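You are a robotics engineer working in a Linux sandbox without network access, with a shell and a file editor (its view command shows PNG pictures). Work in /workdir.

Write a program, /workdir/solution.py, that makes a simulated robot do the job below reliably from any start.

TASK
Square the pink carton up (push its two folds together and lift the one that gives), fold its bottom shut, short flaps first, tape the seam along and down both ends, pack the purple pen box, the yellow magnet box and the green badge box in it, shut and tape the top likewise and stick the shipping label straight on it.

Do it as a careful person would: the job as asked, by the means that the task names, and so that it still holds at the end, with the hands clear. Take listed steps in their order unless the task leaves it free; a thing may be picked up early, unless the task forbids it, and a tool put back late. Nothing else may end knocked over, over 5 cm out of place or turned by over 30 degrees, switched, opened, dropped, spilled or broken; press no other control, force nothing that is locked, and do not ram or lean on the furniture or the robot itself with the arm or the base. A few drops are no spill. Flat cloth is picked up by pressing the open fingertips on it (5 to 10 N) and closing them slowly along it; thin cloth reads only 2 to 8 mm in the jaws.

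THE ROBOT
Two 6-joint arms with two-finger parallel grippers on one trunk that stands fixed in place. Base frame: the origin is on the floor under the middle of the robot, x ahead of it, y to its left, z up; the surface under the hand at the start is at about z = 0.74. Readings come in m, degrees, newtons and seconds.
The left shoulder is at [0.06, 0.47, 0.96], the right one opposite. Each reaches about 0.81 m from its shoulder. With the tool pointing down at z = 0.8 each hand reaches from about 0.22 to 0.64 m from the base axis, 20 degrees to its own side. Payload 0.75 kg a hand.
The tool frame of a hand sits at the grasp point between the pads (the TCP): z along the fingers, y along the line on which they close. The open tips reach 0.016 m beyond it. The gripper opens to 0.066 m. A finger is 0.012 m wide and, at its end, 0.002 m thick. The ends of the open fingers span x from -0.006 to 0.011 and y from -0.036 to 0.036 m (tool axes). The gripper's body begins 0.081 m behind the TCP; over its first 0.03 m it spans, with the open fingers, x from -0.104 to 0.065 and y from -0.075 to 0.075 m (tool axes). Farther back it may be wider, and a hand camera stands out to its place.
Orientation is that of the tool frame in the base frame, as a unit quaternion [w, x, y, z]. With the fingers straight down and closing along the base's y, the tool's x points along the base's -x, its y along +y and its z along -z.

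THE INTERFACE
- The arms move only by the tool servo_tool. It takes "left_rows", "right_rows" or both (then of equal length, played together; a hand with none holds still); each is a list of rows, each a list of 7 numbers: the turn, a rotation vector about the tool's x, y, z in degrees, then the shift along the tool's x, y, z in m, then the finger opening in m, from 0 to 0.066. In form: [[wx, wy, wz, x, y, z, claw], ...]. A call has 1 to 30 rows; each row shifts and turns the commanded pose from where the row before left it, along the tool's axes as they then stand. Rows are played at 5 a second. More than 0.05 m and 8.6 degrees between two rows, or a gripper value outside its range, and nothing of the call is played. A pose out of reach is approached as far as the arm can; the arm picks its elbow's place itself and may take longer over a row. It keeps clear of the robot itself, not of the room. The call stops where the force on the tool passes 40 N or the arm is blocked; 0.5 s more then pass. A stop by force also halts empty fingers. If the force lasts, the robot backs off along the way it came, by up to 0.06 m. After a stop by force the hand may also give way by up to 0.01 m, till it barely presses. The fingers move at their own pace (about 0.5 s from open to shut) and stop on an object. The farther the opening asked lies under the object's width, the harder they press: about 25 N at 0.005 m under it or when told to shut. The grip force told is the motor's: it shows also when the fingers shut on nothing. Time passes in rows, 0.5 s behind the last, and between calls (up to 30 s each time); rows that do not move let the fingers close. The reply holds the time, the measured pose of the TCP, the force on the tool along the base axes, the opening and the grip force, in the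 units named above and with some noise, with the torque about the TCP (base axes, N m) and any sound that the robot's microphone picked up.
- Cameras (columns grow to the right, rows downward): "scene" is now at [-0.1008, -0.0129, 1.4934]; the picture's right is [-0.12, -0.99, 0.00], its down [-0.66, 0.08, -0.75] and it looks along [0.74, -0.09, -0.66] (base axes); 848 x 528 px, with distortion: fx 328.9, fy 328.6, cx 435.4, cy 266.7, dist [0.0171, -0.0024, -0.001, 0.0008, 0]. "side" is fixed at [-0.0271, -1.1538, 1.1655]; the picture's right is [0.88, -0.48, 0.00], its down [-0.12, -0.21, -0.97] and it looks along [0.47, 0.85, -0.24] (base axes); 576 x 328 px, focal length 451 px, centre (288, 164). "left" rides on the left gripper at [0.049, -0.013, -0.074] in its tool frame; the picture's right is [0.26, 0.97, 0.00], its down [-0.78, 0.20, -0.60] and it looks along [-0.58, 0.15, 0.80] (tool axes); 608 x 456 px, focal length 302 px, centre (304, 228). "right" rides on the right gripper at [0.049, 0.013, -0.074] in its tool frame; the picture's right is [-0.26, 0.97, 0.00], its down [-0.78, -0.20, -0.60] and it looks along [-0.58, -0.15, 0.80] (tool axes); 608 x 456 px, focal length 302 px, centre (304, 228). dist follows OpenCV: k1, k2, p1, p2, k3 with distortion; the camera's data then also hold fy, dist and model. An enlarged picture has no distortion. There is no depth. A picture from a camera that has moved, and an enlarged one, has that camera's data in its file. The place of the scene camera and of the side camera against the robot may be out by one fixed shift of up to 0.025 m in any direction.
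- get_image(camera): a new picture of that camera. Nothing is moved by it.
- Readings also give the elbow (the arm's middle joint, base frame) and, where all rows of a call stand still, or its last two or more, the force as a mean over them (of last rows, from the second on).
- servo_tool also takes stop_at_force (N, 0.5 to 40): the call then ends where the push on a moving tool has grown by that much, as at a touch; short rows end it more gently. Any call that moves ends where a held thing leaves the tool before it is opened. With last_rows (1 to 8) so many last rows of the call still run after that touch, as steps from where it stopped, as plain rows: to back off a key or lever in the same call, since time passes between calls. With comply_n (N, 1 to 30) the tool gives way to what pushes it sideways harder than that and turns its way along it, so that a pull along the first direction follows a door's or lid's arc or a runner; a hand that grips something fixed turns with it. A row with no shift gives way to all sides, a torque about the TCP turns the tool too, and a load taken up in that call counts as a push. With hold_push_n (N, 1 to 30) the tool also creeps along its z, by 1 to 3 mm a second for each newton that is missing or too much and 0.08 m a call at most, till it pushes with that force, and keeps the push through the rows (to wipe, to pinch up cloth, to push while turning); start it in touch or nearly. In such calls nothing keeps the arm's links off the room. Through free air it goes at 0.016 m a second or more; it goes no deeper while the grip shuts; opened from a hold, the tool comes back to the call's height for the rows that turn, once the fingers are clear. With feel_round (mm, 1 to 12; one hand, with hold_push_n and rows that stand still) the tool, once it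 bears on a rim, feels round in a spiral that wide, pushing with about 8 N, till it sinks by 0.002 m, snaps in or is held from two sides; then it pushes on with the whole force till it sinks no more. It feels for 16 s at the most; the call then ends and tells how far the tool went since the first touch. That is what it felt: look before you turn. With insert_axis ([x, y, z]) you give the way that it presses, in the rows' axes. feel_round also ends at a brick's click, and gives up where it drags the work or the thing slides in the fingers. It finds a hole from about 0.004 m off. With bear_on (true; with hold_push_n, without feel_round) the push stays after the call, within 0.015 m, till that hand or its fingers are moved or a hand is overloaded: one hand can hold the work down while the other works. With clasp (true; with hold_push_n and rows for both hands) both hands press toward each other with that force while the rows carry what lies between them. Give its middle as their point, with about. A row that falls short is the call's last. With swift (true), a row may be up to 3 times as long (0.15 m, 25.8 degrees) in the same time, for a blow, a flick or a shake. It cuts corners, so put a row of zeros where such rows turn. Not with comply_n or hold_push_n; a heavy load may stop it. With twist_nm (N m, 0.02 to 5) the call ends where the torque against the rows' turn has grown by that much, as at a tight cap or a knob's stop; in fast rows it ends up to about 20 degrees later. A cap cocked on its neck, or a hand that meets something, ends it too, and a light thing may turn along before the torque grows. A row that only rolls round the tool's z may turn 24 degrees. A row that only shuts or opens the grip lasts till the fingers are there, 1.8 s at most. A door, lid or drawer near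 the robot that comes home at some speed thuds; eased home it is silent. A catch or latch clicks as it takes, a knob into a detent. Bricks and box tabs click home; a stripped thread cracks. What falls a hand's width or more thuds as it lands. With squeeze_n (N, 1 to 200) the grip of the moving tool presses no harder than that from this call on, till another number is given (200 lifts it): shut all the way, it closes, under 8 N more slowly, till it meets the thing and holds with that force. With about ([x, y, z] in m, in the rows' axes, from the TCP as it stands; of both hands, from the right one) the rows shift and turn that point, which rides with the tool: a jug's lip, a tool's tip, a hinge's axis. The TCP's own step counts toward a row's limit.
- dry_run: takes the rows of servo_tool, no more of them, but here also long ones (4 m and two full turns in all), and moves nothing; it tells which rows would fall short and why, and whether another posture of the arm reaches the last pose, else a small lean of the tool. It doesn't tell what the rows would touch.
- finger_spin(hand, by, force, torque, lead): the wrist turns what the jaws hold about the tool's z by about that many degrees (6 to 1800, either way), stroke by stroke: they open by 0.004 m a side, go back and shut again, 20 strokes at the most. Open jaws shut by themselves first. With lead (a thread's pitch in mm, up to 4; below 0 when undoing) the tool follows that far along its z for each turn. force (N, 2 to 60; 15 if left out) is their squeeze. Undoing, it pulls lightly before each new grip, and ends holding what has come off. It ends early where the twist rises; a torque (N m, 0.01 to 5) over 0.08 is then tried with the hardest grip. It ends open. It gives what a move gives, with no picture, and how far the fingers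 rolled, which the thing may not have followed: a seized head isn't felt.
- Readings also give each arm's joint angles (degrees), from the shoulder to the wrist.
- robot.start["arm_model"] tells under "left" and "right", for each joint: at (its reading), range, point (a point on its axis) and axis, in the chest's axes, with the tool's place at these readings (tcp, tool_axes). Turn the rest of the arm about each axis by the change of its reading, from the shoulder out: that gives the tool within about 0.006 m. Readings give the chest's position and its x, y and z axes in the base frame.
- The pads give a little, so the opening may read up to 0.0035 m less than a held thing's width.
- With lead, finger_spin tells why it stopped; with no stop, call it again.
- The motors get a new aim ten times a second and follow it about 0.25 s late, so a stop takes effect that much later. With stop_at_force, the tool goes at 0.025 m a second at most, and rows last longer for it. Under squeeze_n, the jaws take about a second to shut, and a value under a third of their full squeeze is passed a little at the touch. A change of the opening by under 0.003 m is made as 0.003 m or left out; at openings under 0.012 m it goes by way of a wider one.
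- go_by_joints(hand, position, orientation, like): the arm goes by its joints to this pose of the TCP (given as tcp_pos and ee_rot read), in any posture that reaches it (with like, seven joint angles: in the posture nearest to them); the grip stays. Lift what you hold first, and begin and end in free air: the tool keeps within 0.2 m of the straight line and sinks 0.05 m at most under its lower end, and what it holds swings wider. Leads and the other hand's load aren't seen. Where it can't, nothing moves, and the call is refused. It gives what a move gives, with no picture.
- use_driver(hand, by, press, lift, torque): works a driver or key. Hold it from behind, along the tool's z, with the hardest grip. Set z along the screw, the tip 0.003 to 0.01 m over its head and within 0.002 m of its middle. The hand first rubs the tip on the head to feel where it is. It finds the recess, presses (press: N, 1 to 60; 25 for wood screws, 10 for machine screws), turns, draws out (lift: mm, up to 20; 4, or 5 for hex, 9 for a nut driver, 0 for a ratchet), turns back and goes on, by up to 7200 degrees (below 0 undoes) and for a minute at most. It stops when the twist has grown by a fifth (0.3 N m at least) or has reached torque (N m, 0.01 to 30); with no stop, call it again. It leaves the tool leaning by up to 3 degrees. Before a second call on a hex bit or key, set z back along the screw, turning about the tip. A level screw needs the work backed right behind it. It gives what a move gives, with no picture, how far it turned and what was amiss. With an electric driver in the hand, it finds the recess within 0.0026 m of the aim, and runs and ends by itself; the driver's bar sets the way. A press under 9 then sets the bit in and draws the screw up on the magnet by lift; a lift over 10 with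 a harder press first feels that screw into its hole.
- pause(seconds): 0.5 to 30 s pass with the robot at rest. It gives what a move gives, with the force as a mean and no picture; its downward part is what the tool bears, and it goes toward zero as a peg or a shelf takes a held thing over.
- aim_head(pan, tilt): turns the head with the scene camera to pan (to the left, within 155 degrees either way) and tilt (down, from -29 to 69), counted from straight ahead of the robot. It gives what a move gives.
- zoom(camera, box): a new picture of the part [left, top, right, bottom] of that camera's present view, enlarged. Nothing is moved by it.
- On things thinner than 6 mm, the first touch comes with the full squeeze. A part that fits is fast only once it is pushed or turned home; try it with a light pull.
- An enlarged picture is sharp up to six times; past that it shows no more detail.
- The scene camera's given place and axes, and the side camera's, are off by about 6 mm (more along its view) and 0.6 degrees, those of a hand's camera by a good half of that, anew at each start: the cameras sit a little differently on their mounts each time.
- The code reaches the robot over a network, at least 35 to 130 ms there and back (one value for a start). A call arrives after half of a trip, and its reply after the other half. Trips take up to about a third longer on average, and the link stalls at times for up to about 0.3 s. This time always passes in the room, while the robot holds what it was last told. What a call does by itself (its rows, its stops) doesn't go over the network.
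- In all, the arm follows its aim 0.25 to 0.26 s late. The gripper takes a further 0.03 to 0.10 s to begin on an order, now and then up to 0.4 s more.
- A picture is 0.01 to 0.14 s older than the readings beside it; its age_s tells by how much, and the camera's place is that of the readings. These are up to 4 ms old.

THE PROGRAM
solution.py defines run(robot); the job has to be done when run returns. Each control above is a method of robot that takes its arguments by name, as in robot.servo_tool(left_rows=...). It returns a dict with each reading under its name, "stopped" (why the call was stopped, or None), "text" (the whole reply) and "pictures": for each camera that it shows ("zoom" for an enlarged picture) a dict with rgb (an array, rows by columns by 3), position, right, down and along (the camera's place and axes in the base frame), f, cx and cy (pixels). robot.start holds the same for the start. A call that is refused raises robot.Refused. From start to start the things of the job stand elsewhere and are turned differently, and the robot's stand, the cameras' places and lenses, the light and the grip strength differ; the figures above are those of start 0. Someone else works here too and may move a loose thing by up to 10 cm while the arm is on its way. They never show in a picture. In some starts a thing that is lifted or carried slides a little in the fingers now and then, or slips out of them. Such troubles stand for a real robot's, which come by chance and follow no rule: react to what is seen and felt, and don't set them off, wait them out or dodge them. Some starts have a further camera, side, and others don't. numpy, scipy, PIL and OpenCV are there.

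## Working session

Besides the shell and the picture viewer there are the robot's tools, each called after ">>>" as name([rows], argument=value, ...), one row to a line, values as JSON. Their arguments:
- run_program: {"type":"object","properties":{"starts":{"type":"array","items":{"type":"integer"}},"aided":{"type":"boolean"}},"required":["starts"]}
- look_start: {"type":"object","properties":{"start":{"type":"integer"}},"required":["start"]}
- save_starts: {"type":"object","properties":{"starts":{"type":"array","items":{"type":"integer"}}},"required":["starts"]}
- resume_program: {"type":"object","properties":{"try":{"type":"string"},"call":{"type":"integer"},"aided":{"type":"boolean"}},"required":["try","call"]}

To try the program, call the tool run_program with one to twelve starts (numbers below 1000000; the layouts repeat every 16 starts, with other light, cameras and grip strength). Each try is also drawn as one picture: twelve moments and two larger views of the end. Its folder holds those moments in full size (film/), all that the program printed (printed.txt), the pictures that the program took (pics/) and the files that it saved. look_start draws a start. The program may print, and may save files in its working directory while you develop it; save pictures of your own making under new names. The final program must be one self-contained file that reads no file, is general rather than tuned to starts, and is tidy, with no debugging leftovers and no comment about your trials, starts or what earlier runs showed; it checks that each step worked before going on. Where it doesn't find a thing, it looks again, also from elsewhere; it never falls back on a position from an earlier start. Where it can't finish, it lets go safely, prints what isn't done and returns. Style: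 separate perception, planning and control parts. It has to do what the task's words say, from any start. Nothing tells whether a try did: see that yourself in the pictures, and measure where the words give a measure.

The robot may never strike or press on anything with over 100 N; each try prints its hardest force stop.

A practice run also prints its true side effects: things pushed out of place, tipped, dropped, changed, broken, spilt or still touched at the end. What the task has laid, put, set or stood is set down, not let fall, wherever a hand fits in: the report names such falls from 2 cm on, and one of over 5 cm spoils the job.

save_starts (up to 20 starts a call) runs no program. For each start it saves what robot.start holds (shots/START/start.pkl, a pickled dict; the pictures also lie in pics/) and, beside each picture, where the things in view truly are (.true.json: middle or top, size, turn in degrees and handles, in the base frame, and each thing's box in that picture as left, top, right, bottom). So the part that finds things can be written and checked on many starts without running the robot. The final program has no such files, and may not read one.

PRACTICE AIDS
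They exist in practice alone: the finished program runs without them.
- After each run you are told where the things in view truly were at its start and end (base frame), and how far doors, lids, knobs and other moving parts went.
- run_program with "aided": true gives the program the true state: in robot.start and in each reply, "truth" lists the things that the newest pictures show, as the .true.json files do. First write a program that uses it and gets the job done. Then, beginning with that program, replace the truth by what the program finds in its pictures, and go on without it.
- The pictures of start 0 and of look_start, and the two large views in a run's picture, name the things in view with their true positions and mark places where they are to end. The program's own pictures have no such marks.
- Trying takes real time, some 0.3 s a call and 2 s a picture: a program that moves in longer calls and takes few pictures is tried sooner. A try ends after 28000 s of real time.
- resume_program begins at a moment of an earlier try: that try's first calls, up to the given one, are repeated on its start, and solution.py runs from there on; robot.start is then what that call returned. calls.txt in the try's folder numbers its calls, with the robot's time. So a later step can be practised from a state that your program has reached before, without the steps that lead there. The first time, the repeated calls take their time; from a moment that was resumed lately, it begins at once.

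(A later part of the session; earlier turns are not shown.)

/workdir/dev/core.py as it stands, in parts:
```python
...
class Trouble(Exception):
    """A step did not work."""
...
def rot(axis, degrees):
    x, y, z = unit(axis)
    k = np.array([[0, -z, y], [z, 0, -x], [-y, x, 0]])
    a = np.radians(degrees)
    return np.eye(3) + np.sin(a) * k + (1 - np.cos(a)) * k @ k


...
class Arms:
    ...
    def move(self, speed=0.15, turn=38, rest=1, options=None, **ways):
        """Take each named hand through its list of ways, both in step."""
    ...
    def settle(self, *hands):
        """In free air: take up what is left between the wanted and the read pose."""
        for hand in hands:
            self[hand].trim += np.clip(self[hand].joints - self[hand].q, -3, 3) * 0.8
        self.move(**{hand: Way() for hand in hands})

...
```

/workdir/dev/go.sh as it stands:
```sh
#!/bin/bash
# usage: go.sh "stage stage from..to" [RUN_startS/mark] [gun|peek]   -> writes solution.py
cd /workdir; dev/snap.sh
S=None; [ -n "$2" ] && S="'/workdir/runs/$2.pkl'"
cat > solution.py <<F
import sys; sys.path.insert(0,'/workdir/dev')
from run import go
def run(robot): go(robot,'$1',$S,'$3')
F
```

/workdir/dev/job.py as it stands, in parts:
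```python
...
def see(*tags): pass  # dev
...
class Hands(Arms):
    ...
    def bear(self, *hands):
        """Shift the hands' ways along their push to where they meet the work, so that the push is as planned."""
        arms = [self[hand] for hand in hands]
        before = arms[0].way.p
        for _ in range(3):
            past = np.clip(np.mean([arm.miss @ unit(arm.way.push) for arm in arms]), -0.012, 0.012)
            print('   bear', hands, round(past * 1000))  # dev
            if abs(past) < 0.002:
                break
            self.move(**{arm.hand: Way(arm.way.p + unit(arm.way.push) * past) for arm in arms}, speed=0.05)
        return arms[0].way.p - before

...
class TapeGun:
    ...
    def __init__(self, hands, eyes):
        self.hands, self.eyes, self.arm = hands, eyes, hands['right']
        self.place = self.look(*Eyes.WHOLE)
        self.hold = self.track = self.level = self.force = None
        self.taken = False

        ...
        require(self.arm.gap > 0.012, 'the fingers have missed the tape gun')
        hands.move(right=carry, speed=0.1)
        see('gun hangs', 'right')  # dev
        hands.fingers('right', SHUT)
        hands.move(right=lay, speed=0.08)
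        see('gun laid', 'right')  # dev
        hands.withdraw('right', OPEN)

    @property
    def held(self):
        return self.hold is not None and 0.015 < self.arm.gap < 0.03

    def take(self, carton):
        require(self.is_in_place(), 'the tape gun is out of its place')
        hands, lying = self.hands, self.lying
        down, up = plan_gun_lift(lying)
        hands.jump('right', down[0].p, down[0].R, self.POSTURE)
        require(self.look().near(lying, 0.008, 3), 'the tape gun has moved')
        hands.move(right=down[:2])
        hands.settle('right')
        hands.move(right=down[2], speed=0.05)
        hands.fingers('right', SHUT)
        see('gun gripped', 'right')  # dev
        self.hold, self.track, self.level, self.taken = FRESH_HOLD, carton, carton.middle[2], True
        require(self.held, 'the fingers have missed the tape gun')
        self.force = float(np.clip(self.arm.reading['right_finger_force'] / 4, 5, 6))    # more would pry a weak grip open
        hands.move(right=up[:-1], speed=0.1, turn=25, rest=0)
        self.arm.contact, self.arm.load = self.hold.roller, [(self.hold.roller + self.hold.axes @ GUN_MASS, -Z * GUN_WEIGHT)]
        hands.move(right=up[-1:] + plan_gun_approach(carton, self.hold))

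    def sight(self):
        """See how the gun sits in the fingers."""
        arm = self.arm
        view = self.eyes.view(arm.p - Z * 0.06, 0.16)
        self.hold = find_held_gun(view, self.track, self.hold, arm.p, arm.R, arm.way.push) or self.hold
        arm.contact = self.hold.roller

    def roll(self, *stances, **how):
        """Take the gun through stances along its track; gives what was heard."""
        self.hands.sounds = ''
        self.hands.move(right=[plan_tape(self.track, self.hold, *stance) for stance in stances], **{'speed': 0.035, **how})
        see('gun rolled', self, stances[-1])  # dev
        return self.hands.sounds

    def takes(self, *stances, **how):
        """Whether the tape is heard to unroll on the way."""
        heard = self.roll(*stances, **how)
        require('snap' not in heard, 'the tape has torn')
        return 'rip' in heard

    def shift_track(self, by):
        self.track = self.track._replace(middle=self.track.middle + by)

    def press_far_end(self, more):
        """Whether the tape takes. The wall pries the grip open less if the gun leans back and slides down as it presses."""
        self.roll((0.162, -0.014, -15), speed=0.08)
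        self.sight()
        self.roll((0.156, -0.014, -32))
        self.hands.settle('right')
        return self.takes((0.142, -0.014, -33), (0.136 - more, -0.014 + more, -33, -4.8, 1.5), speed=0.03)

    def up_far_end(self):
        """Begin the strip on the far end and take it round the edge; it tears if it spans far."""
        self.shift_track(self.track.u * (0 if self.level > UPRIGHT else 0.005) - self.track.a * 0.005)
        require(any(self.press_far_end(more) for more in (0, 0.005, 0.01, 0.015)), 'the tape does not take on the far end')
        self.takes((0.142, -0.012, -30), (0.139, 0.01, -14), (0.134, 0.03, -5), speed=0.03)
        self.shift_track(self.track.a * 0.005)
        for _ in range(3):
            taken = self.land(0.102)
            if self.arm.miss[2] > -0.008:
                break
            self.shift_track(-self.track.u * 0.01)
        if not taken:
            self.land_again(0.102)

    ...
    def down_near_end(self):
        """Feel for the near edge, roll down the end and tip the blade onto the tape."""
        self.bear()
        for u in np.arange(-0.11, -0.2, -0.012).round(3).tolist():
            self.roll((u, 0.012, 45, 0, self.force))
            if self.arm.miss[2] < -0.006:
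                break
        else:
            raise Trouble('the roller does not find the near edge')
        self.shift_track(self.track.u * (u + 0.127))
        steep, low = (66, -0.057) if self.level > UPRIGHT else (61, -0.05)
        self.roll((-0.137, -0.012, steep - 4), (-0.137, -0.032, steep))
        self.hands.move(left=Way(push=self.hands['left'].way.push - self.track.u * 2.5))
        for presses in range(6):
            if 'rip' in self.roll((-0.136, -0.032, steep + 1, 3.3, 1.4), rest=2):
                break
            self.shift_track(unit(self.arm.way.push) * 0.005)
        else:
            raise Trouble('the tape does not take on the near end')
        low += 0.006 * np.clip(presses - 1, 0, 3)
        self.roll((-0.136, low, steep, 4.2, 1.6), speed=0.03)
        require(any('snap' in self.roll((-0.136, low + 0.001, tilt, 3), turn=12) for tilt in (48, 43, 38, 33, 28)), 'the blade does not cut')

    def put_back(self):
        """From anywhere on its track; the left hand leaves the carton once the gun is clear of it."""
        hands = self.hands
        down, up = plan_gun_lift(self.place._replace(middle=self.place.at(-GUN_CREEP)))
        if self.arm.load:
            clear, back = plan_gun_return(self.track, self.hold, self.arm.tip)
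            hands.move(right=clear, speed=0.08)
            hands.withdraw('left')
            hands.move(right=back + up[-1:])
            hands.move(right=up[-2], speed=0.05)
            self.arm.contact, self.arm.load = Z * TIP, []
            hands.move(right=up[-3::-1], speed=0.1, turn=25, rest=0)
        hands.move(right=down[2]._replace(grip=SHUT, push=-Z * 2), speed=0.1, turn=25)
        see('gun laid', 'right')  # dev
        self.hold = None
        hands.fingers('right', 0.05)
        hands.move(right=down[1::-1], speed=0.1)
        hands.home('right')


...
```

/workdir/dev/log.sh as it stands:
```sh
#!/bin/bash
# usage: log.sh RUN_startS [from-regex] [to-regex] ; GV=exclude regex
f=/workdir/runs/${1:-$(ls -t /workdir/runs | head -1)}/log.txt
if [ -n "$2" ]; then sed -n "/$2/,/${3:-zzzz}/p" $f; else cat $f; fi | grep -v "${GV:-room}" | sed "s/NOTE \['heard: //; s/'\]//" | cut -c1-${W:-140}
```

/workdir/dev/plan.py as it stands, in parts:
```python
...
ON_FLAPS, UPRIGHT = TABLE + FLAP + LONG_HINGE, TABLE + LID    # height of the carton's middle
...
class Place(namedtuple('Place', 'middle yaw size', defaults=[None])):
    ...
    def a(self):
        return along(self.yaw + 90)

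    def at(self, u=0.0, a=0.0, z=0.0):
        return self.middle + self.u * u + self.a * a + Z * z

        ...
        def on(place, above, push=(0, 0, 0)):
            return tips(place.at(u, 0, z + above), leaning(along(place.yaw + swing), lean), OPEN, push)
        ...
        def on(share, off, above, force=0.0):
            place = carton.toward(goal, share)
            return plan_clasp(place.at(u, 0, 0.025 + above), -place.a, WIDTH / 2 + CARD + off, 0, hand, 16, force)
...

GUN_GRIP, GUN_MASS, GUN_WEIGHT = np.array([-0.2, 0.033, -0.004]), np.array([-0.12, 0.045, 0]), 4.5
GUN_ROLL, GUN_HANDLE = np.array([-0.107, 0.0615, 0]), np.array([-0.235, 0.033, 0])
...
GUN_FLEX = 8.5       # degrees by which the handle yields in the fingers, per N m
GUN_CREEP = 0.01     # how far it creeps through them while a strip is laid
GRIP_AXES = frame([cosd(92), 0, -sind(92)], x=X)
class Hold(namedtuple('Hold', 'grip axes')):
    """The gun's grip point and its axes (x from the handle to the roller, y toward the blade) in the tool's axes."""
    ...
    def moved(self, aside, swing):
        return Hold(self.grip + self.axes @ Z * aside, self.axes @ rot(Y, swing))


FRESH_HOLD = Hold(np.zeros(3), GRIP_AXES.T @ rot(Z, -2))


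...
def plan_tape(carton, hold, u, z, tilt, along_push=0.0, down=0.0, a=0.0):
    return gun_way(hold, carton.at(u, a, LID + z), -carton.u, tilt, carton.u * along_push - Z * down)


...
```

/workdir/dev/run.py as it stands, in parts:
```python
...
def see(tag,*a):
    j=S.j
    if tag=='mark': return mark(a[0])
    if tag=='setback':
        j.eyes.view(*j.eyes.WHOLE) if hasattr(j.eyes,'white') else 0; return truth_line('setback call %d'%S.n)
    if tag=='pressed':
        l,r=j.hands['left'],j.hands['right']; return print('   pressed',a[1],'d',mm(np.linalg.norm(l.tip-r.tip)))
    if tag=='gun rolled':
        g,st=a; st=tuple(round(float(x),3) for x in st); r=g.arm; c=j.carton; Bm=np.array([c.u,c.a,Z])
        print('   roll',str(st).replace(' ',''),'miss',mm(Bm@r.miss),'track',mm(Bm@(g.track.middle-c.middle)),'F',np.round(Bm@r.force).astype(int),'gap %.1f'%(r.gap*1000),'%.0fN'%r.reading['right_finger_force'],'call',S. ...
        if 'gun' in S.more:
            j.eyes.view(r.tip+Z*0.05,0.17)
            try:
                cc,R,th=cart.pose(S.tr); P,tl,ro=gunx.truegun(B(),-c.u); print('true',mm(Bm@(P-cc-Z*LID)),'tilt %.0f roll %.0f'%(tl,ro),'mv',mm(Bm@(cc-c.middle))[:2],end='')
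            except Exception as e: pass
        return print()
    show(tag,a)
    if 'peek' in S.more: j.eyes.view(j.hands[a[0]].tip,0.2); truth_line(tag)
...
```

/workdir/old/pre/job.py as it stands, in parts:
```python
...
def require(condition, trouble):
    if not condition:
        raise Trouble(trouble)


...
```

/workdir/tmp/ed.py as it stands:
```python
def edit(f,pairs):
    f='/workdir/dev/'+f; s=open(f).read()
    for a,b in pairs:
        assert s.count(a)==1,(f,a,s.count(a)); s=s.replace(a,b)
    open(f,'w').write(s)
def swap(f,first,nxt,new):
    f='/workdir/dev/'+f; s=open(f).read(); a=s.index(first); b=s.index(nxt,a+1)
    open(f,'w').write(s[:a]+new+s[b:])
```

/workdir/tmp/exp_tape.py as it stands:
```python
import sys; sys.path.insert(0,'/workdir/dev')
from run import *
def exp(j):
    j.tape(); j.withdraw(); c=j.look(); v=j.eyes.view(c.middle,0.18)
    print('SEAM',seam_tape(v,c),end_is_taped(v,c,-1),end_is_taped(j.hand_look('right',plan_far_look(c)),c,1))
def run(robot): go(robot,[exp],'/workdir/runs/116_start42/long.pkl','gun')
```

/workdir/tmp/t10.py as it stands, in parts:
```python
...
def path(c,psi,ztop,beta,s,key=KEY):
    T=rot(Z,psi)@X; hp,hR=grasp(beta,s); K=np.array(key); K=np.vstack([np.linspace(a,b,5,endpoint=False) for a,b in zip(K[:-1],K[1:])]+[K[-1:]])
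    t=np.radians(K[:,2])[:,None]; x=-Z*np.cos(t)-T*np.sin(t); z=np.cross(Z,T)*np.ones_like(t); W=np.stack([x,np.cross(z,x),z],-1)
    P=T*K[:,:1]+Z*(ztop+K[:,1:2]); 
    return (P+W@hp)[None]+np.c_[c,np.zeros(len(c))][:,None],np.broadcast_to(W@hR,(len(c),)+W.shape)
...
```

```bash
cd /workdir; python3 - <<'F'
import sys; sys.path.insert(0,'tmp')
from ed import *
edit('plan.py',[("np.array([-0.2, 0.033, -0.004])","np.array([-0.19, 0.033, -0.004])"),
("GUN_CREEP = 0.01 ","GUN_PRY = 3400       # degrees by which it turns in a weak grip, per m that it pries the fingers apart\nGUN_CREEP = 0.01 "),
("""        return Hold(self.grip + self.axes @ Z * aside, self.axes @ rot(Y, swing))
""","""        return Hold(self.grip + self.axes @ Z * aside, self.axes @ rot(Y, swing))

    def twisted(self, degrees):
        return Hold(self.grip, self.axes @ rot(Z, degrees))
""")])
edit('job.py',[
("self.hold = self.track = self.level = self.force = None","self.hold = self.track = self.level = self.force = self.gap = None"),
("        self.force = float(","        self.gap = self.arm.gap\n        self.force = float("),
('''    def roll(self, *stances, **how):
        """Take the gun through stances along its track; gives what was heard."""
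        self.hands.sounds = ''
        self.hands.move(right=[plan_tape(self.track, self.hold, *stance) for stance in stances], **{'speed': 0.035, **how})
''','''    def roll(self, *stances, twist=0.0, **how):
        """Take the gun through stances along its track, the hand twisted round the handle; gives what was heard."""
        hold = self.hold.twisted(twist)
        self.hands.sounds, self.arm.contact = '', hold.roller
        self.hands.move(right=[plan_tape(self.track, hold, *stance) for stance in stances], **{'speed': 0.035, **how})
'''),
("        arm.contact = self.hold.roller\n\n","\n"),
])
swap('job.py','    def press_far_end',"        self.takes((0.142, -0.012, -30)",'''    def press_end(self, end, stance):
        """Press the roller on the far (1) or the near (-1) end, harder till the tape takes.

        A weak grip is pried open by that, and holds again when the hand is twisted on. Gives that twist.
        """
        twist = 0.0
        for _ in range(8):
            if self.takes(stance, twist=twist, speed=0.03, rest=2):
                return twist
            pried = max(0.0, self.arm.gap - self.gap - 0.0003) * GUN_PRY
            twist = end * min(pried + 3, 2 * pried, 28)
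            self.shift_track(-self.track.u * end * 0.004)
        raise Trouble('the tape does not take on the end')

    def up_far_end(self):
        """Begin the strip on the far end, where the roller slides down as it is pressed on, and take it round the edge."""
        track = self.track
        self.shift_track(track.u * (0 if self.level > UPRIGHT else 0.005) - track.a * 0.005)
        self.roll((0.162, -0.014, -15), speed=0.08)
        self.sight()
        self.roll((0.156, -0.014, -32))
        self.hands.settle('right')
        self.roll((0.142, -0.014, -33))
        self.press_end(1, (0.136, -0.014, -33, -4.8, 1.5))
        self.track = track._replace(middle=track.at(0 if self.level > UPRIGHT else 0.005))
''')
edit('job.py',[("        self.shift_track(self.track.a * 0.005)\n        for _ in range(3):","        for _ in range(3):")])
swap('job.py',"        for presses in range(6):","    def put_back",'''        twist = self.press_end(-1, (-0.136, -0.032, steep + 1, 3.3, 1.4))
        self.roll((-0.136, low, steep, 4.2, 1.6), twist=twist, speed=0.03)
        require(any('snap' in self.roll((-0.136, low + 0.001, tilt, 3), twist=twist, turn=12) for tilt in (48, 43, 38, 33, 28)),
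                'the blade does not cut')

''')
edit('run.py',[("g,st=a;","g,st=a[:2];"),("print('   roll',str(st).replace(' ',''),","print('   roll',str(st).replace(' ',''),'tw%.0f'%a[2],")])
edit('job.py',[("see('gun rolled', self, stances[-1])","see('gun rolled', self, stances[-1], twist)")])
F
cp tmp/exp_tape.py solution.py; grep -n "GUN_GRIP\|0\.19\b" dev/vision.py dev/plan.py | cut -c1-170
```

```text
dev/plan.py:346:GUN_GRIP, GUN_MASS, GUN_WEIGHT = np.array([-0.19, 0.033, -0.004]), np.array([-0.12, 0.045, 0]), 4.5
dev/plan.py:362:        return self.grip - self.axes @ GUN_GRIP
dev/plan.py:377:    grip = Way(gun.middle + lying @ GUN_GRIP, lying @ rot(X, 8) @ GRIP_AXES, 0.05, np.zeros(3))
dev/plan.py:381:        raised.append(Way(gun.middle + end + Z * (up + ROLLER * sind(roll)) + R @ (GUN_GRIP - end), R @ GRIP_AXES, SHUT, np.zeros(3)))
dev/plan.py:395:    handle, head, clearing = roller + axes @ [-0.25, 0.033, 0], roller + axes @ [-0.008, 0.008, 0], place.at(-0.19, 0.033)
dev/plan.py:432:    torque = np.cross(GUN_MASS - GUN_GRIP, axes.T @ -Z * GUN_WEIGHT) + np.cross(-GUN_GRIP, axes.T @ -np.asarray(push, float))
dev/plan.py:445:    return Way(roller + axes @ GUN_GRIP - R @ hold.grip, R, SHUT, np.array(push, float))
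dev/plan.py:452:    return p + R @ hold.grip - axes @ GUN_GRIP, axes
dev/plan.py:466:    return [plan_tape(carton, hold, 0.19, low, tilt, a=a) for a, tilt in ((-0.2, 30), (-0.13, 0))] + [plan_tape(carton, hold, 0.19, -0.044, -15, a=-0.13)]
dev/plan.py:472:    beside = plan_tape(carton, hold, 0.19, TABLE + 0.06 - carton.at(z=LID)[2], 30, a=-0.2)
dev/plan.py:474:        return [plan_tape(carton, hold, 0.19, z, -5, a=min(a, side)) for side in (0, -0.13)], [beside]
dev/plan.py:485:    points = (carton.at(u, a, LID + 0.025) for u, a in ((0.225, -0.11), (0.205, -0.125), (0.19, -0.145)))
```

>>> resume_program(try="116_start42", call=220, aided=true)

```text
start 42: the program ran to its end; ended at 464 s after 87 calls; force stops 0; side effects: none; picture: runs/122_start42/film.png
truly, at the start (base frame, m): pink carton middle [0.475, -0.117, 0.742], turned -93.0 degrees; purple pen box middle [0.463, 0.152, 0.755], turned -2.0 degrees; pink carton inside top [0.431, -0.114, 0.828], turned -93.0 degrees; yellow magnet box middle [0.415, 0.081, 0.756], turned -1.0 degrees; green badge box middle [0.445, 0.248, 0.758], turned -98.0 degrees; shipping label middle [0.624, 0.174, 0.815], turned -111.0 degrees; pink carton left bottom flap middle [0.387, -0.077, 0.749], turned to 0.0 degrees (shut 90.0, open 0.0); pink carton front bottom flap middle [0.382, -0.112, 0.742], turned to 0.0 degrees (shut 90.0, open 0.0); pink carton back bottom flap middle [0.373, -0.282, 0.752], turned to 0.0 degrees (shut 90.0, open 0.0); pink carton left wall middle [0.477, -0.082, 0.749], turned to 2.0 degrees (shut 90.0, open 0.0); pink carton right bottom flap middle [0.375, -0.317, 0.745], turned to -0.0 degrees (shut 90.0, open 0.0); pink carton back wall middle [0.467,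 -0.286, 0.752], turned to 178.0 degrees (shut 90.0, open 0.0); pink carton right wall middle [0.465, -0.322, 0.745], turned to 2.0 degrees (shut 90.0, open 0.0); pink carton left top flap middle [0.567, -0.086, 0.749], turned to 0.0 degrees (shut 90.0, open 0.0); pink carton front top flap middle [0.569, -0.121, 0.742], turned to 0.0 degrees (shut 90.0, open 0.0); pink carton back top flap middle [0.561, -0.291, 0.752], turned to 0.0 degrees (shut 90.0, open 0.0)
truly, at the end (base frame, m): pink carton middle [0.355, -0.192, 0.876], turned -23.0 degrees; purple pen box middle [0.479, 0.433, 0.755], turned -10.0 degrees; pink carton inside top [0.388, -0.112, 0.921], turned -23.0 degrees; yellow magnet box middle [0.504, 0.422, 0.79], turned -20.0 degrees; green badge box middle [0.476, 0.382, 0.758], turned -101.0 degrees; shipping label middle [0.624, 0.174, 0.815], turned -111.0 degrees; pink carton front bottom flap middle [0.371, -0.152, 0.927], turned to 90.3 degrees (shut 90.0, open 0.0); teal tape gun middle [0.493, -0.515, 0.769], turned 9.0 degrees; pink carton right bottom flap middle [0.464, -0.142, 0.918], turned to 97.1 degrees (shut 90.0, open 0.0); pink carton front top flap middle [0.355, -0.191, 0.783], turned to 2.0 degrees (shut 90.0, open 0.0); pink carton right wall middle [0.503, -0.16, 0.876], turned to 87.8 degrees (shut 90.0, open 0.0); pink carton left bottom flap middle [0.318, -0.084, 0.922], turned to 91.6 degrees (shut 90.0, open 0.0); pink carton back bottom flap middle [0.411, -0.074, 0.927], turned to 90.4 degrees (shut 90.0, open 0.0)
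truly, parts that move: pink carton left bottom flap turns from 90 (shut) to 0 (open) degrees: 0 at the start, 0 to 91.7 on the way, 91.6 at the end; pink carton front bottom flap turns from 90 (shut) to 0 (open) degrees: 0 at the start, 0 to 90.3 on the way, 90.3 at the end; pink carton back bottom flap turns from 90 (shut) to 0 (open) degrees: 0 at the start, 0 to 90.4 on the way, 90.4 at the end; pink carton left wall turns from 90 (shut) to 0 (open) degrees: 2 at the start, 2 to 87.8 on the way, 87.8 at the end; pink carton right bottom flap turns from 90 (shut) to 0 (open) degrees: -0 at the start, -0 to 97.1 on the way, 97.1 at the end; pink carton back wall turns from 90 (shut) to 0 (open) degrees: 178 at the start, 92.2 to 178 on the way, 92.2 at the end; pink carton right wall turns from 90 (shut) to 0 (open) degrees: 2 at the start, 2 to 87.8 on the way, 87.8 at the end; pink carton left top flap turns from 90 (shut) to 0 (open) degrees: 0 at the start, 0 to 0 on the way, -0 at the end
TROUBLE exp the blade does not cut
```

```bash
cd /workdir; GV="bear" W=170 dev/log.sh 122_start42 | sed 's/ call [0-9]*//'; ls runs/122_start42/pics | tail -6
```

```text
   gun misfit [0.17] [ 0.647 -0.539  0.769] [0. 0. 1.]
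   gun misfit [0.17] [ 0.648 -0.538  0.769] [0. 0. 1.]
   gun gripped   R [ 452 -535  747] miss [-1 -2 -2] F [0 0 2] gap 22.4
   roll (0.162,-0.014,-15.0) tw0 miss [-3  2 -1] track [ 0 -5  0] F [-4 -2 -5] gap 22.0 22N true [163   5 -16] tilt -15 roll -4 mv [-1 -4]
   held [1. 2.] 0.29
   roll (0.156,-0.014,-32.0) tw0 miss [-3  2  3] track [ 0 -5  0] F [-2 -2 -4] gap 22.0 21N true [156   3 -13] tilt -32 roll -2 mv [-1 -4]
   roll (0.142,-0.014,-33.0) tw0 miss [ 2 -2 -7] track [ 0 -5  0] F [ 6  3 -4] gap 22.0 22N true [146  -3 -23] tilt -34 roll -1 mv [-1 -4]
   roll (0.136,-0.014,-33.0,-4.8,1.5) tw0 miss [-11   5  -9] track [ 0 -5  0] F [ 8  2 -5] gap 23.6 22N true [137  10 -36] tilt -29 roll -1 mv [-1 -4]
   NOTE rip
   roll (0.136,-0.014,-33.0,-4.8,1.5) tw6 miss [ -8   4 -11] track [-4 -5  0] F [ 9  2 -5] gap 25.5 22N true [139   7 -41] tilt -28 roll -1 mv [-3 -4]
   roll (0.134,0.03,-5.0) tw0 miss [ 1  0 -9] track [0 0 0] F [ 5  2 -5] gap 21.7 21N true [145  14  13] tilt -3 roll -4 mv [-1 -4]
   roll (0.11,0.028,9.606,-0.5,0.0,0.0) tw0 miss [-2  1 -7] track [0 0 0] F [ 3  4 -4] gap 21.7 22N true [117  17  15] tilt 11 roll -4 mv [-1 -4]
   held [0. 6.] 0.22
   NOTE rip
   roll (0.102,0.012,15.606,-0.5,6.0,0.0) tw0 miss [3 1 4] track [0 0 0] F [3 1 6] gap 21.7 20N true [111  -2  10] tilt 17 roll 1 mv [-1 -4]
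   NOTE rip
   roll (0.065,0.012,21.212,0.0,5.375) tw0 miss [ 6 -4 -1] track [0 0 4] F [3 2 3] gap 21.7 21N true [80 -4 11] tilt 24 roll 0 mv [-1 -4]
   NOTE rip
   roll (0.03,0.012,26.429,0.0,5.375) tw0 miss [ 7 -3 -1] track [0 0 4] F [2 2 3] gap 21.7 21N true [45 -7 11] tilt 28 roll 1 mv [-1 -4]
   NOTE rip
   roll (-0.01,0.012,32.143,0.0,5.375) tw0 miss [ 3 -4 -2] track [0 0 4] F [2 2 3] gap 21.7 21N true [ 0 -5 10] tilt 34 roll 1 mv [-1 -3]
   NOTE rip
   roll (-0.05,0.012,37.667,0.0,5.375) tw0 miss [ 6 -2 -1] track [0 0 2] F [1 2 2] gap 22.0 21N true [-37  -3  10] tilt 39 roll 0 mv [-1 -3]
   NOTE rip
   roll (-0.09,0.012,43.0,0.0,5.375) tw0 miss [ 5 -2 -3] track [0 0 2] F [1 0 4] gap 22.0 22N true [-75  -1  11] tilt 46 roll 0 mv [-1 -3]
   NOTE rip
   roll (-0.11,0.012,45.0,0.0,5.375) tw0 miss [ 5 -4 -5] track [ 0  0 -1] F [ 1 -2  2] gap 22.8 22N true [-89  -3  11] tilt 50 roll 0 mv [-1 -3]
   roll (-0.122,0.012,45.0,0.0,5.375) tw0 miss [ 5 -4 -5] track [ 0  0 -1] F [ 2 -3  1] gap 22.8 22N true [-101   -2   11] tilt 50 roll 0 mv [-1 -3]
   NOTE rip
   roll (-0.134,0.012,45.0,0.0,5.375) tw0 miss [ 5 -2 -5] track [ 0  0 -1] F [ 2 -2  0] gap 22.8 22N true [-112   -1   11] tilt 50 roll 0 mv [-1 -2]
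   roll (-0.146,0.012,45.0,0.0,5.375) tw0 miss [ -1  -5 -14] track [ 0  0 -1] F [ 1 -2 -3] gap 22.4 22N true [-156   -3  -16] tilt 40 roll 1 mv [-1 -2]
   roll (-0.137,-0.032,66.0) tw0 miss [1 1 1] track [-19   0  -1] F [ 0  0 -3] gap 22.4 22N true [-148    1  -32] tilt 67 roll -0 mv [-1 -2]
   roll (-0.136,-0.032,67.0,3.3,1.4) tw0 miss [ 9 -2 -2] track [-19   0  -1] F [-2  0 -2] gap 22.4 22N true [-137   -4  -34] tilt 68 roll 0 mv [-1 -2]
   roll (-0.136,-0.032,67.0,3.3,1.4) tw-0 miss [ 7 -1 -3] track [-15   0  -1] F [-4  1 -4] gap 22.8 22N true [-138   -5  -39] tilt 67 roll 0 mv [-1 -2]
   roll (-0.136,-0.032,67.0,3.3,1.4) tw-1 miss [ 8 -2 -5] track [-11   0  -1] F [-5  2 -5] gap 23.6 22N true [-137   -8  -46] tilt 65 roll 1 mv [-1 -2]
   NOTE rip
   roll (-0.136,-0.032,67.0,3.3,1.4) tw-6 miss [ 3 -2 -5] track [-7  0 -1] F [-5  2 -4] gap 25.1 22N true [-137  -10  -47] tilt 65 roll 1 mv [-1 -2]
   roll (-0.136,-0.057,66.0,4.2,1.6) tw-6 miss [ 5 -2 -4] track [-7  0 -1] F [-5  1 -2] gap 25.5 22N true [-137  -10  -73] tilt 63 roll 1 mv [-1 -2]
   roll (-0.136,-0.056,48.0,3.0) tw-6 miss [ 6 -1 -4] track [-7  0 -1] F [-4  2 -6] gap 26.2 22N true [-137  -10  -72] tilt 46 roll 2 mv [-1 -2]
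   roll (-0.136,-0.056,43.0,3.0) tw-6 miss [ 7  0 -1] track [-7  0 -1] F [-3  2 -6] gap 26.2 22N true [-137   -9  -69] tilt 42 roll 2 mv [-1 -2]
   roll (-0.136,-0.056,38.0,3.0) tw-6 miss [3 0 2] track [-7  0 -1] F [-6  3 -4] gap 26.2 22N true [-140  -11  -66] tilt 37 roll 2 mv [-1 -2]
   roll (-0.136,-0.056,33.0,3.0) tw-6 miss [-1  2  3] track [-7  0 -1] F [-7  2 -2] gap 26.2 22N true [-146  -10  -65] tilt 32 roll 2 mv [-1 -1]
   roll (-0.136,-0.056,28.0,3.0) tw-6 miss [-5  3  5] track [-7  0 -1] F [-8  1 -2] gap 26.2 22N true [-152   -9  -63] tilt 27 roll 1 mv [-1 -1]
   NOTE snap
   gun laid      R [ 442 -536  748] miss [-3 -1 -1] F [2 1 4] gap 22.0
TROUBLE exp the blade does not cut
333_zoom.json
333_zoom.png
335_zoom.json
335_zoom.png
337_zoom.json
337_zoom.png
```

```bash
cd /workdir; python3 - <<'F'
import sys; sys.path.insert(0,'tmp')
from ed import *
swap('job.py','    def press_end',"    def up_far_end",'''    @property
    def pried(self):
        """Degrees by which the gun has turned in a weak grip, prying the fingers apart."""
        return float(np.clip((self.arm.gap - self.gap - 0.0003) * GUN_PRY, 0, 25))

    def press_end(self, end, stance):
        """Press the roller on the far (1) or the near (-1) end, harder and twisting the hand on, till the tape takes."""
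        twist = 0.0
        for _ in range(8):
            if self.takes(stance, twist=twist, speed=0.03, rest=2):
                return
            twist = end * (self.pried + min(self.pried, 3))
            self.shift_track(-self.track.u * end * 0.004)
        raise Trouble('the tape does not take on the end')

''')
swap('job.py',"        twist = self.press_end(-1","    def put_back",'''        self.press_end(-1, (-0.136, -0.032, steep + 1, 3.3, 1.4))
        self.roll((-0.136, -0.05, steep, 4, 1.6), twist=-self.pried, speed=0.03)
        require(any('snap' in self.roll((-0.136, -0.05, tilt, 3), twist=-self.pried, turn=12) for tilt in (48, 43, 38, 33, 28)),
                'the blade does not cut')

''')
edit('job.py',[("steep, low = (66, -0.057) if self.level > UPRIGHT else (61, -0.05)","steep = 66 if self.level > UPRIGHT else 61")])
F
dev/go.sh ".." "" gun
```

```text
(no output)
```

>>> run_program(starts=[54,42,43,44], aided=true)

```text
start 54: the program ran to its end; ended at 909 s after 553 calls; force stops 0; side effects: none; picture: runs/123_start54/film.png
truly, at the start (base frame, m): pink carton middle [0.434, -0.126, 0.742], turned -59.0 degrees; purple pen box middle [0.445, 0.174, 0.755], turned -1.0 degrees; pink carton inside top [0.396, -0.148, 0.828], turned -59.0 degrees; yellow magnet box middle [0.475, 0.267, 0.756], turned -1.0 degrees; green badge box middle [0.362, 0.057, 0.758], turned -71.0 degrees; shipping label middle [0.613, 0.137, 0.815], turned -75.0 degrees; pink carton left bottom flap middle [0.339, -0.141, 0.749], turned to 0.0 degrees (shut 90.0, open 0.0); pink carton front bottom flap middle [0.353, -0.174, 0.742], turned to 0.0 degrees (shut 90.0, open 0.0); pink carton left wall middle [0.416, -0.095, 0.749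], turned to 2.0 degrees (shut 90.0, open 0.0); pink carton back bottom flap middle [0.44, -0.319, 0.752], turned to 0.0 degrees (shut 90.0, open 0.0); pink carton left top flap middle [0.493, -0.049, 0.749], turned to 0.0 degrees (shut 90.0, open 0.0); pink carton front top flap middle [0.514, -0.077, 0.742], turned to 0.0 degrees (shut 90.0, open 0.0); pink carton back wall middle [0.521, -0.271, 0.752], turned to 178.0 degrees (shut 90.0, open 0.0); pink carton right bottom flap middle [0.462, -0.348, 0.745], turned to -0.0 degrees (shut 90.0, open 0.0); label feeder middle [0.638, 0.144, 0.777], turned -75.0 degrees; pink carton back top flap middle [0.601, -0.223, 0.752], turned to 0.0 degrees (shut 90.0, open 0.0)
truly, at the end (base frame, m): pink carton middle [0.361, -0.186, 0.792], turned 157.0 degrees; purple pen box middle [0.35, -0.124, 0.762], turned -26.0 degrees; pink carton inside top [0.394, -0.106, 0.748], turned 157.0 degrees; yellow magnet box middle [0.358, -0.047, 0.763], turned -22.0 degrees; green badge box middle [0.423, -0.079, 0.764], turned -23.0 degrees; shipping label middle [0.379, -0.139, 0.845], turned -112.0 degrees; teal tape gun middle [0.497, -0.519, 0.769], turned 8.0 degrees; pink carton front top flap middle [0.378, -0.147, 0.843], turned to 90.2 degrees (shut 90.0, open 0.0); pink carton left top flap middle [0.464, -0.137, 0.834], turned to 96.4 degrees (shut 90.0, open 0.0)
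truly, parts that move: pink carton left bottom flap turns from 90 (shut) to 0 (open) degrees: 0 at the start, 0 to 151.2 on the way, 89.7 at the end; pink carton front bottom flap turns from 90 (shut) to 0 (open) degrees: 0 at the start, -40.3 to 90.3 on the way, 90 at the end; pink carton left wall turns from 90 (shut) to 0 (open) degrees: 2 at the start, 2 to 135 on the way, 87.7 at the end; pink carton back bottom flap turns from 90 (shut) to 0 (open) degrees: 0 at the start, -40.4 to 90.4 on the way, 90 at the end; pink carton left top flap turns from 90 (shut) to 0 (open) degrees: 0 at the start, 0 to 158.1 on the way, 96.4 at the end; pink carton front top flap turns from 90 (shut) to 0 (open) degrees: 0 at the start, -42.8 to 90.4 on the way, 90.2 at the end; pink carton back wall turns from 90 (shut) to 0 (open) degrees: 178 at the start, 45 to 178 on the way, 92.3 at the end; pink carton right bottom flap turns from 90 (shut) to 0 (open) degrees: -0 at the start, -0 to 158.2 on the way, 89.7 at the end
MARK tidy_gun call 553 t 909

start 42: the program ran to its end; ended at 922 s after 563 calls; force stops 0; side effects: none; picture: runs/123_start42/film.png
truly, at the start (base frame, m): pink carton middle [0.475, -0.117, 0.742], turned -93.0 degrees; purple pen box middle [0.463, 0.152, 0.755], turned -2.0 degrees; pink carton inside top [0.431, -0.114, 0.828], turned -93.0 degrees; yellow magnet box middle [0.415, 0.081, 0.756], turned -1.0 degrees; green badge box middle [0.445, 0.248, 0.758], turned -98.0 degrees; shipping label middle [0.624, 0.174, 0.815], turned -111.0 degrees; pink carton left bottom flap middle [0.387, -0.077, 0.749], turned to 0.0 degrees (shut 90.0, open 0.0); pink carton front bottom flap middle [0.382, -0.112, 0.742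], turned to 0.0 degrees (shut 90.0, open 0.0); pink carton back bottom flap middle [0.373, -0.282, 0.752], turned to 0.0 degrees (shut 90.0, open 0.0); pink carton left wall middle [0.477, -0.082, 0.749], turned to 2.0 degrees (shut 90.0, open 0.0); pink carton right bottom flap middle [0.375, -0.317, 0.745], turned to -0.0 degrees (shut 90.0, open 0.0); pink carton back wall middle [0.467, -0.286, 0.752], turned to 178.0 degrees (shut 90.0, open 0.0); pink carton right wall middle [0.465, -0.322, 0.745], turned to 2.0 degrees (shut 90.0, open 0.0); pink carton left top flap middle [0.567, -0.086, 0.749], turned to 0.0 degrees (shut 90.0, open 0.0); pink carton front top flap middle [0.569, -0.121, 0.742], turned to 0.0 degrees (shut 90.0, open 0.0); pink carton back top flap middle [0.561, -0.291, 0.752], turned to 0.0 degrees (shut 90.0, open 0.0)
truly, at the end (base frame, m): pink carton middle [0.373, -0.182, 0.792], turned 161.0 degrees; purple pen box middle [0.353, -0.125, 0.762], turned -20.0 degrees; pink carton inside top [0.401, -0.1, 0.748], turned 161.0 degrees; yellow magnet box middle [0.356, -0.048, 0.763], turned -20.0 degrees; green badge box middle [0.426, -0.068, 0.764], turned -20.0 degrees; shipping label middle [0.385, -0.134, 0.845], turned -109.0 degrees; teal tape gun middle [0.495, -0.515, 0.769], turned 9.0 degrees; pink carton front top flap middle [0.387, -0.141, 0.843], turned to 90.2 degrees (shut 90.0, open 0.0)
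truly, parts that move: pink carton left bottom flap turns from 90 (shut) to 0 (open) degrees: 0 at the start, 0 to 151.2 on the way, 89.7 at the end; pink carton front bottom flap turns from 90 (shut) to 0 (open) degrees: 0 at the start, -39.4 to 90.4 on the way, 90 at the end; pink carton back bottom flap turns from 90 (shut) to 0 (open) degrees: 0 at the start, -39.5 to 90.5 on the way, 90 at the end; pink carton left wall turns from 90 (shut) to 0 (open) degrees: 2 at the start, 2 to 135 on the way, 87.7 at the end; pink carton right bottom flap turns from 90 (shut) to 0 (open) degrees: -0 at the start, -0 to 159.3 on the way, 89.7 at the end; pink carton back wall turns from 90 (shut) to 0 (open) degrees: 178 at the start, 45 to 178 on the way, 92.3 at the end; pink carton right wall turns from 90 (shut) to 0 (open) degrees: 2 at the start, 2 to 135 on the way, 87.7 at the end; pink carton left top flap turns from 90 (shut) to 0 (open) degrees: 0 at the start, 0 to 158.1 on the way, 96.3 at the end
/workdir/dev/cart.py:17: UserWarning: Optimal rotation is not uniquely or poorly defined for the given sets of vectors.
  R=Rot.align_vectors(B-B.mean(0),A-A.mean(0))[0].as_matrix(); c=B.mean(0)-R@A.mean(0)
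MARK tidy_gun call 563 t 922

start 43: the program ran to its end; ended at 969 s after 569 calls; force stops 0; side effects: none; picture: runs/123_start43/film.png
truly, at the start (base frame, m): pink carton middle [0.461, -0.084, 0.742], turned -97.0 degrees; purple pen box middle [0.489, 0.245, 0.755], turned -160.0 degrees; pink carton inside top [0.417, -0.079, 0.828], turned -97.0 degrees; yellow magnet box middle [0.353, 0.112, 0.756], turned 101.0 degrees; green badge box middle [0.497, 0.152, 0.758], turned 174.0 degrees; shipping label middle [0.648, 0.115, 0.815], turned -118.0 degrees; pink carton front bottom flap middle [0.368, -0.073, 0.742], turned to 0.0 degrees (shut 90.0, open 0.0); pink carton back bottom flap middle [0.347, -0.241, 0.752], turned to 0.0 degrees (shut 90.0, open 0.0); pink carton left bottom flap middle [0.376, -0.038, 0.749], turned to 0.0 degrees (shut 90.0, open 0.0); pink carton right bottom flap middle [0.346, -0.277, 0.745], turned to -0.0 degrees (shut 90.0, open 0.0); pink carton back wall middle [0.44, -0.253, 0.752], turned to 178.0 degrees (shut 90.0, open 0.0); pink carton left wall middle [0.466, -0.05, 0.749], turned to 2.0 degrees (shut 90.0, open 0.0); pink carton front top flap middle [0.554, -0.096, 0.742], turned to 0.0 degrees (shut 90.0, open 0.0); pink carton left top flap middle [0.555, -0.061, 0.749], turned to 0.0 degrees (shut 90.0, open 0.0); pink carton back top flap middle [0.533, -0.265, 0.752], turned to 0.0 degrees (shut 90.0, open 0.0); label feeder middle [0.671, 0.103, 0.777], turned -118.0 degrees
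truly, at the end (base frame, m): pink carton middle [0.368, -0.183, 0.792], turned 157.0 degrees; purple pen box middle [0.355, -0.123, 0.762], turned 158.0 degrees; pink carton inside top [0.401, -0.103, 0.748], turned 157.0 degrees; yellow magnet box middle [0.361, -0.046, 0.763], turned 158.0 degrees; green badge box middle [0.43, -0.073, 0.764], turned 158.0 degrees; shipping label middle [0.383, -0.141, 0.845], turned -112.0 degrees; teal tape gun middle [0.49, -0.514, 0.769], turned 8.0 degrees; pink carton front top flap middle [0.385, -0.144, 0.843], turned to 90.2 degrees (shut 90.0, open 0.0); pink carton left top flap middle [0.471, -0.134, 0.834], turned to 96.8 degrees (shut 90.0, open 0.0)
truly, parts that move: pink carton front bottom flap turns from 90 (shut) to 0 (open) degrees: 0 at the start, -38.9 to 90.3 on the way, 90 at the end; pink carton back bottom flap turns from 90 (shut) to 0 (open) degrees: 0 at the start, -42.8 to 90.4 on the way, 90 at the end; pink carton left bottom flap turns from 90 (shut) to 0 (open) degrees: 0 at the start, 0 to 152.1 on the way, 89.7 at the end; pink carton right bottom flap turns from 90 (shut) to 0 (open) degrees: -0 at the start, -0 to 158.6 on the way, 89.7 at the end; pink carton back wall turns from 90 (shut) to 0 (open) degrees: 178 at the start, 45 to 178 on the way, 92.3 at the end; pink carton left wall turns from 90 (shut) to 0 (open) degrees: 2 at the start, 2 to 135 on the way, 87.7 at the end; pink carton front top flap turns from 90 (shut) to 0 (open) degrees: 0 at the start, -43.9 to 90.4 on the way, 90.2 at the end; pink carton left top flap turns from 90 (shut) to 0 (open) degrees: 0 at the start, 0 to 158.5 on the way, 96.8 at the end
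Setback: the purple box has moved
MARK tidy_gun call 569 t 969

start 44: the program ran to its end; ended at 937 s after 552 calls; force stops 0; side effects: none; picture: runs/123_start44/film.png
truly, at the start (base frame, m): purple pen box middle [0.539, 0.237, 0.755], turned -154.0 degrees; pink carton inside top [0.43, -0.06, 0.828], turned -92.0 degrees; yellow magnet box middle [0.369, 0.138, 0.756], turned -79.0 degrees; green badge box middle [0.468, 0.104, 0.758], turned -174.0 degrees; shipping label middle [0.707, 0.169, 0.815], turned -59.0 degrees; pink carton front bottom flap middle [0.381, -0.059, 0.742], turned to 0.0 degrees (shut 90.0, open 0.0); pink carton left bottom flap middle [0.386, -0.024, 0.749], turned to 0.0 degrees (shut 90.0, open 0.0); pink carton back bottom flap middle [0.377, -0.229, 0.752], turned to 0.0 degrees (shut 90.0, open 0.0); pink carton left wall middle [0.476, -0.026, 0.749], turned to 2.0 degrees (shut 90.0, open 0.0); pink carton back wall middle [0.471, -0.231, 0.752], turned to 178.0 degrees (shut 90.0, open 0.0); pink carton left top flap middle [0.566, -0.029, 0.749], turned to 0.0 degrees (shut 90.0, open 0.0); pink carton front top flap middle [0.569, -0.064, 0.742], turned to 0.0 degrees (shut 90.0, open 0.0); pink carton back top flap middle [0.564, -0.234, 0.752], turned to 0.0 degrees (shut 90.0, open 0.0)
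truly, at the end (base frame, m): pink carton middle [0.389, -0.188, 0.792], turned 157.0 degrees; purple pen box middle [0.372, -0.13, 0.762], turned 157.0 degrees; pink carton inside top [0.423, -0.108, 0.748], turned 157.0 degrees; yellow magnet box middle [0.38, -0.053, 0.763], turned -23.0 degrees; green badge box middle [0.448, -0.082, 0.764], turned 159.0 degrees; shipping label middle [0.707, 0.169, 0.815], turned -59.0 degrees; teal tape gun middle [0.54, -0.454, 0.769], turned 13.0 degrees; pink carton front top flap middle [0.406, -0.148, 0.843], turned to 90.2 degrees (shut 90.0, open 0.0)
truly, parts that move: pink carton front bottom flap turns from 90 (shut) to 0 (open) degrees: 0 at the start, -40.3 to 90.3 on the way, 90 at the end; pink carton left bottom flap turns from 90 (shut) to 0 (open) degrees: 0 at the start, 0 to 147.1 on the way, 89.7 at the end; pink carton back bottom flap turns from 90 (shut) to 0 (open) degrees: 0 at the start, -42.8 to 90.4 on the way, 90 at the end; pink carton left wall turns from 90 (shut) to 0 (open) degrees: 2 at the start, 2 to 135 on the way, 87.8 at the end; pink carton back wall turns from 90 (shut) to 0 (open) degrees: 178 at the start, 45 to 178 on the way, 92.2 at the end; pink carton left top flap turns from 90 (shut) to 0 (open) degrees: 0 at the start, 0 to 158.1 on the way, 96.5 at the end; pink carton front top flap turns from 90 (shut) to 0 (open) degrees: 0 at the start, -40.1 to 90.4 on the way, 90.2 at the end; pink carton back top flap turns from 90 (shut) to 0 (open) degrees: 0 at the start, -46.2 to 90.3 on the way, 90.3 at the end
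/workdir/dev/cart.py:17: UserWarning: Optimal rotation is not uniquely or poorly defined for the given sets of vectors.
  R=Rot.align_vectors(B-B.mean(0),A-A.mean(0))[0].as_matrix(); c=B.mean(0)-R@A.mean(0)
Setback: the left arm does not reach [0.611 0.111 0.9  ]
Setback: the left arm does not reach [0.611 0.111 0.9  ]
Setback: the left arm does not reach [0.614 0.113 0.873]
TROUBLE stick_label the label is not on the carton
MARK seal2 call 525 t 917
```

```bash
cd /workdir; cat > dev/tapelog.sh <<'F'
#!/bin/bash
# wall presses and cuts of runs
for r in "$@"; do echo == $r; grep -E "roll \(|NOTE|Setback|taped" /workdir/runs/$r/log.txt | sed 's/ call [0-9]*//; s/ F \[[^]]*\]//; s/ roll -\?[0-9]* mv/ mv/; s/  */ /g' | awk '/NOTE/{n=n" <"$2$3$4">";next} {if ($0 ~ /roll \(-?0.136/ || $0 ~ /taped|Setback/ || $0 ~ /roll \(0.102/ || n ~ /snap/) print $0 n; n=""}' | cut -c1-150; done
F
chmod +x dev/tapelog.sh; dev/tapelog.sh 123_start54 123_start43
```

```text
== 123_start54
 roll (0.136,-0.014,-33.0,-4.8,1.5) tw0 miss [-12 7 -8] track [ 0 -5 0] gap 23.7 21N true [137 13 -38] tilt -29 mv [-8 -3] <rip>
 roll (0.102,0.012,15.606,-0.5,6.0,0.0) tw0 miss [2 2 5] track [0 0 0] gap 21.8 21N true [109 4 11] tilt 17 mv [-7 -3] <rip>
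 roll (-0.136,-0.032,67.0,3.3,1.4) tw0 miss [ 2 -1 -2] track [-7 0 5] gap 22.9 21N true [-136 -6 -34] tilt 67 mv [-7 -4]
 roll (-0.136,-0.032,67.0,3.3,1.4) tw-3 miss [ 2 -1 -3] track [-3 0 5] gap 24.4 21N true [-136 -6 -42] tilt 64 mv [-7 -4] <rip>
 roll (-0.136,-0.05,66.0,4.0,1.6) tw-7 miss [ 1 0 -3] track [-3 0 5] gap 25.6 21N true [-136 -7 -60] tilt 63 mv [-7 -4] <rip>
 roll (-0.136,-0.05,48.0,3.0) tw-11 miss [ 1 1 -1] track [-3 0 5] gap 27.7 21N true [-138 -5 -57] tilt 46 mv [-7 -4]
 roll (-0.136,-0.05,43.0,3.0) tw-18 miss [-12 3 -5] track [-3 0 5] gap 29.4 21N true [-135 -4 -52] tilt 45 mv [-7 -4]
 roll (-0.136,-0.05,38.0,3.0) tw-24 miss [-8 2 -5] track [-3 0 5] gap 29.8 21N true [-137 -6 -44] tilt 45 mv [12 -4]
 roll (-0.136,-0.05,33.0,3.0) tw-25 miss [-12 3 -3] track [-3 0 5] gap 29.8 21N true [-137 -4 -42] tilt 42 mv [13 -3] <snap>
 roll (0.136,-0.014,-33.0,-4.8,1.5) tw0 miss [-14 5 -10] track [ 5 -5 0] gap 23.5 21N true [135 21 -35] tilt -30 mv [-8 -3] <rip>
 roll (0.102,0.012,15.606,-0.5,6.0,0.0) tw0 miss [1 4 4] track [5 0 0] gap 21.8 21N true [112 5 11] tilt 17 mv [-8 -3] <rip>
 roll (-0.136,-0.032,62.0,3.3,1.4) tw0 miss [ 1 3 -3] track [-2 0 4] gap 23.3 21N true [-136 3 -41] tilt 58 mv [-8 -3] <rip>
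 roll (-0.136,-0.05,61.0,4.0,1.6) tw-2 miss [ 2 4 -1] track [-2 0 4] gap 24.4 21N true [-136 6 -59] tilt 57 mv [-8 -3]
 roll (-0.136,-0.05,48.0,3.0) tw-6 miss [ 2 5 -3] track [-2 0 4] gap 26.0 21N true [-136 7 -59] tilt 46 mv [-8 -3]
 roll (-0.136,-0.05,43.0,3.0) tw-12 miss [-4 5 -2] track [-2 0 4] gap 27.5 21N true [-135 3 -56] tilt 42 mv [-8 -3] <snap>
== 123_start43
 roll (0.136,-0.014,-33.0,-4.8,1.5) tw0 miss [ -5 2 -11] track [ 0 -5 0] gap 21.9 32N true [135 -2 -28] tilt -34 mv [-3 0] <rip>
 roll (0.102,0.012,15.606,-0.5,6.0,0.0) tw0 miss [2 0 0] track [0 0 0] gap 21.8 33N true [114 -1 11] tilt 19 mv [0 0] <rip>
 roll (-0.136,-0.032,67.0,3.3,1.4) tw0 miss [0 2 0] track [-7 0 0] gap 21.9 33N true [-136 3 -21] tilt 72 mv [0 0] <rip>
 roll (-0.136,-0.05,66.0,4.0,1.6) tw-0 miss [1 1 0] track [-7 0 0] gap 22.0 33N true [-136 -5 -39] tilt 70 mv [0 0] <rip>
 roll (-0.136,-0.05,48.0,3.0) tw-0 miss [-1 3 3] track [-7 0 0] gap 22.7 33N true [-136 -6 -42] tilt 52 mv [1 0] <rip>
 roll (-0.136,-0.05,43.0,3.0) tw-0 miss [1 4 3] track [-7 0 0] gap 23.1 33N true [-137 -6 -46] tilt 45 mv [1 0]
 roll (-0.136,-0.05,38.0,3.0) tw-2 miss [-1 3 2] track [-7 0 0] gap 23.4 33N true [-136 -5 -46] tilt 41 mv [0 0] <snap>
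Setback: the purple box has moved
 roll (0.136,-0.014,-33.0,-4.8,1.5) tw0 miss [-9 4 -9] track [ 5 -5 0] gap 22.1 32N true [136 2 -26] tilt -33 mv [0 0] <rip>
 roll (0.102,0.012,15.606,-0.5,6.0,0.0) tw0 miss [ 2 2 -1] track [5 0 0] gap 21.8 31N true [119 3 11] tilt 19 mv [0 0] <rip>
 roll (-0.136,-0.032,62.0,3.3,1.4) tw0 miss [-6 4 -4] track [-2 0 0] gap 22.1 32N true [-136 3 -27] tilt 65 mv [0 0] <rip>
 roll (-0.136,-0.05,61.0,4.0,1.6) tw-0 miss [-3 3 -3] track [-2 0 0] gap 22.6 33N true [-137 -5 -47] tilt 63 mv [0 0] <rip>
 roll (-0.136,-0.05,48.0,3.0) tw-0 miss [-1 4 -2] track [-2 0 0] gap 23.3 33N true [-137 -10 -52] tilt 49 mv [0 0]
 roll (-0.136,-0.05,43.0,3.0) tw-1 miss [-1 5 -1] track [-2 0 0] gap 23.5 33N true [-137 -10 -49] tilt 45 mv [0 0] <snap>
```

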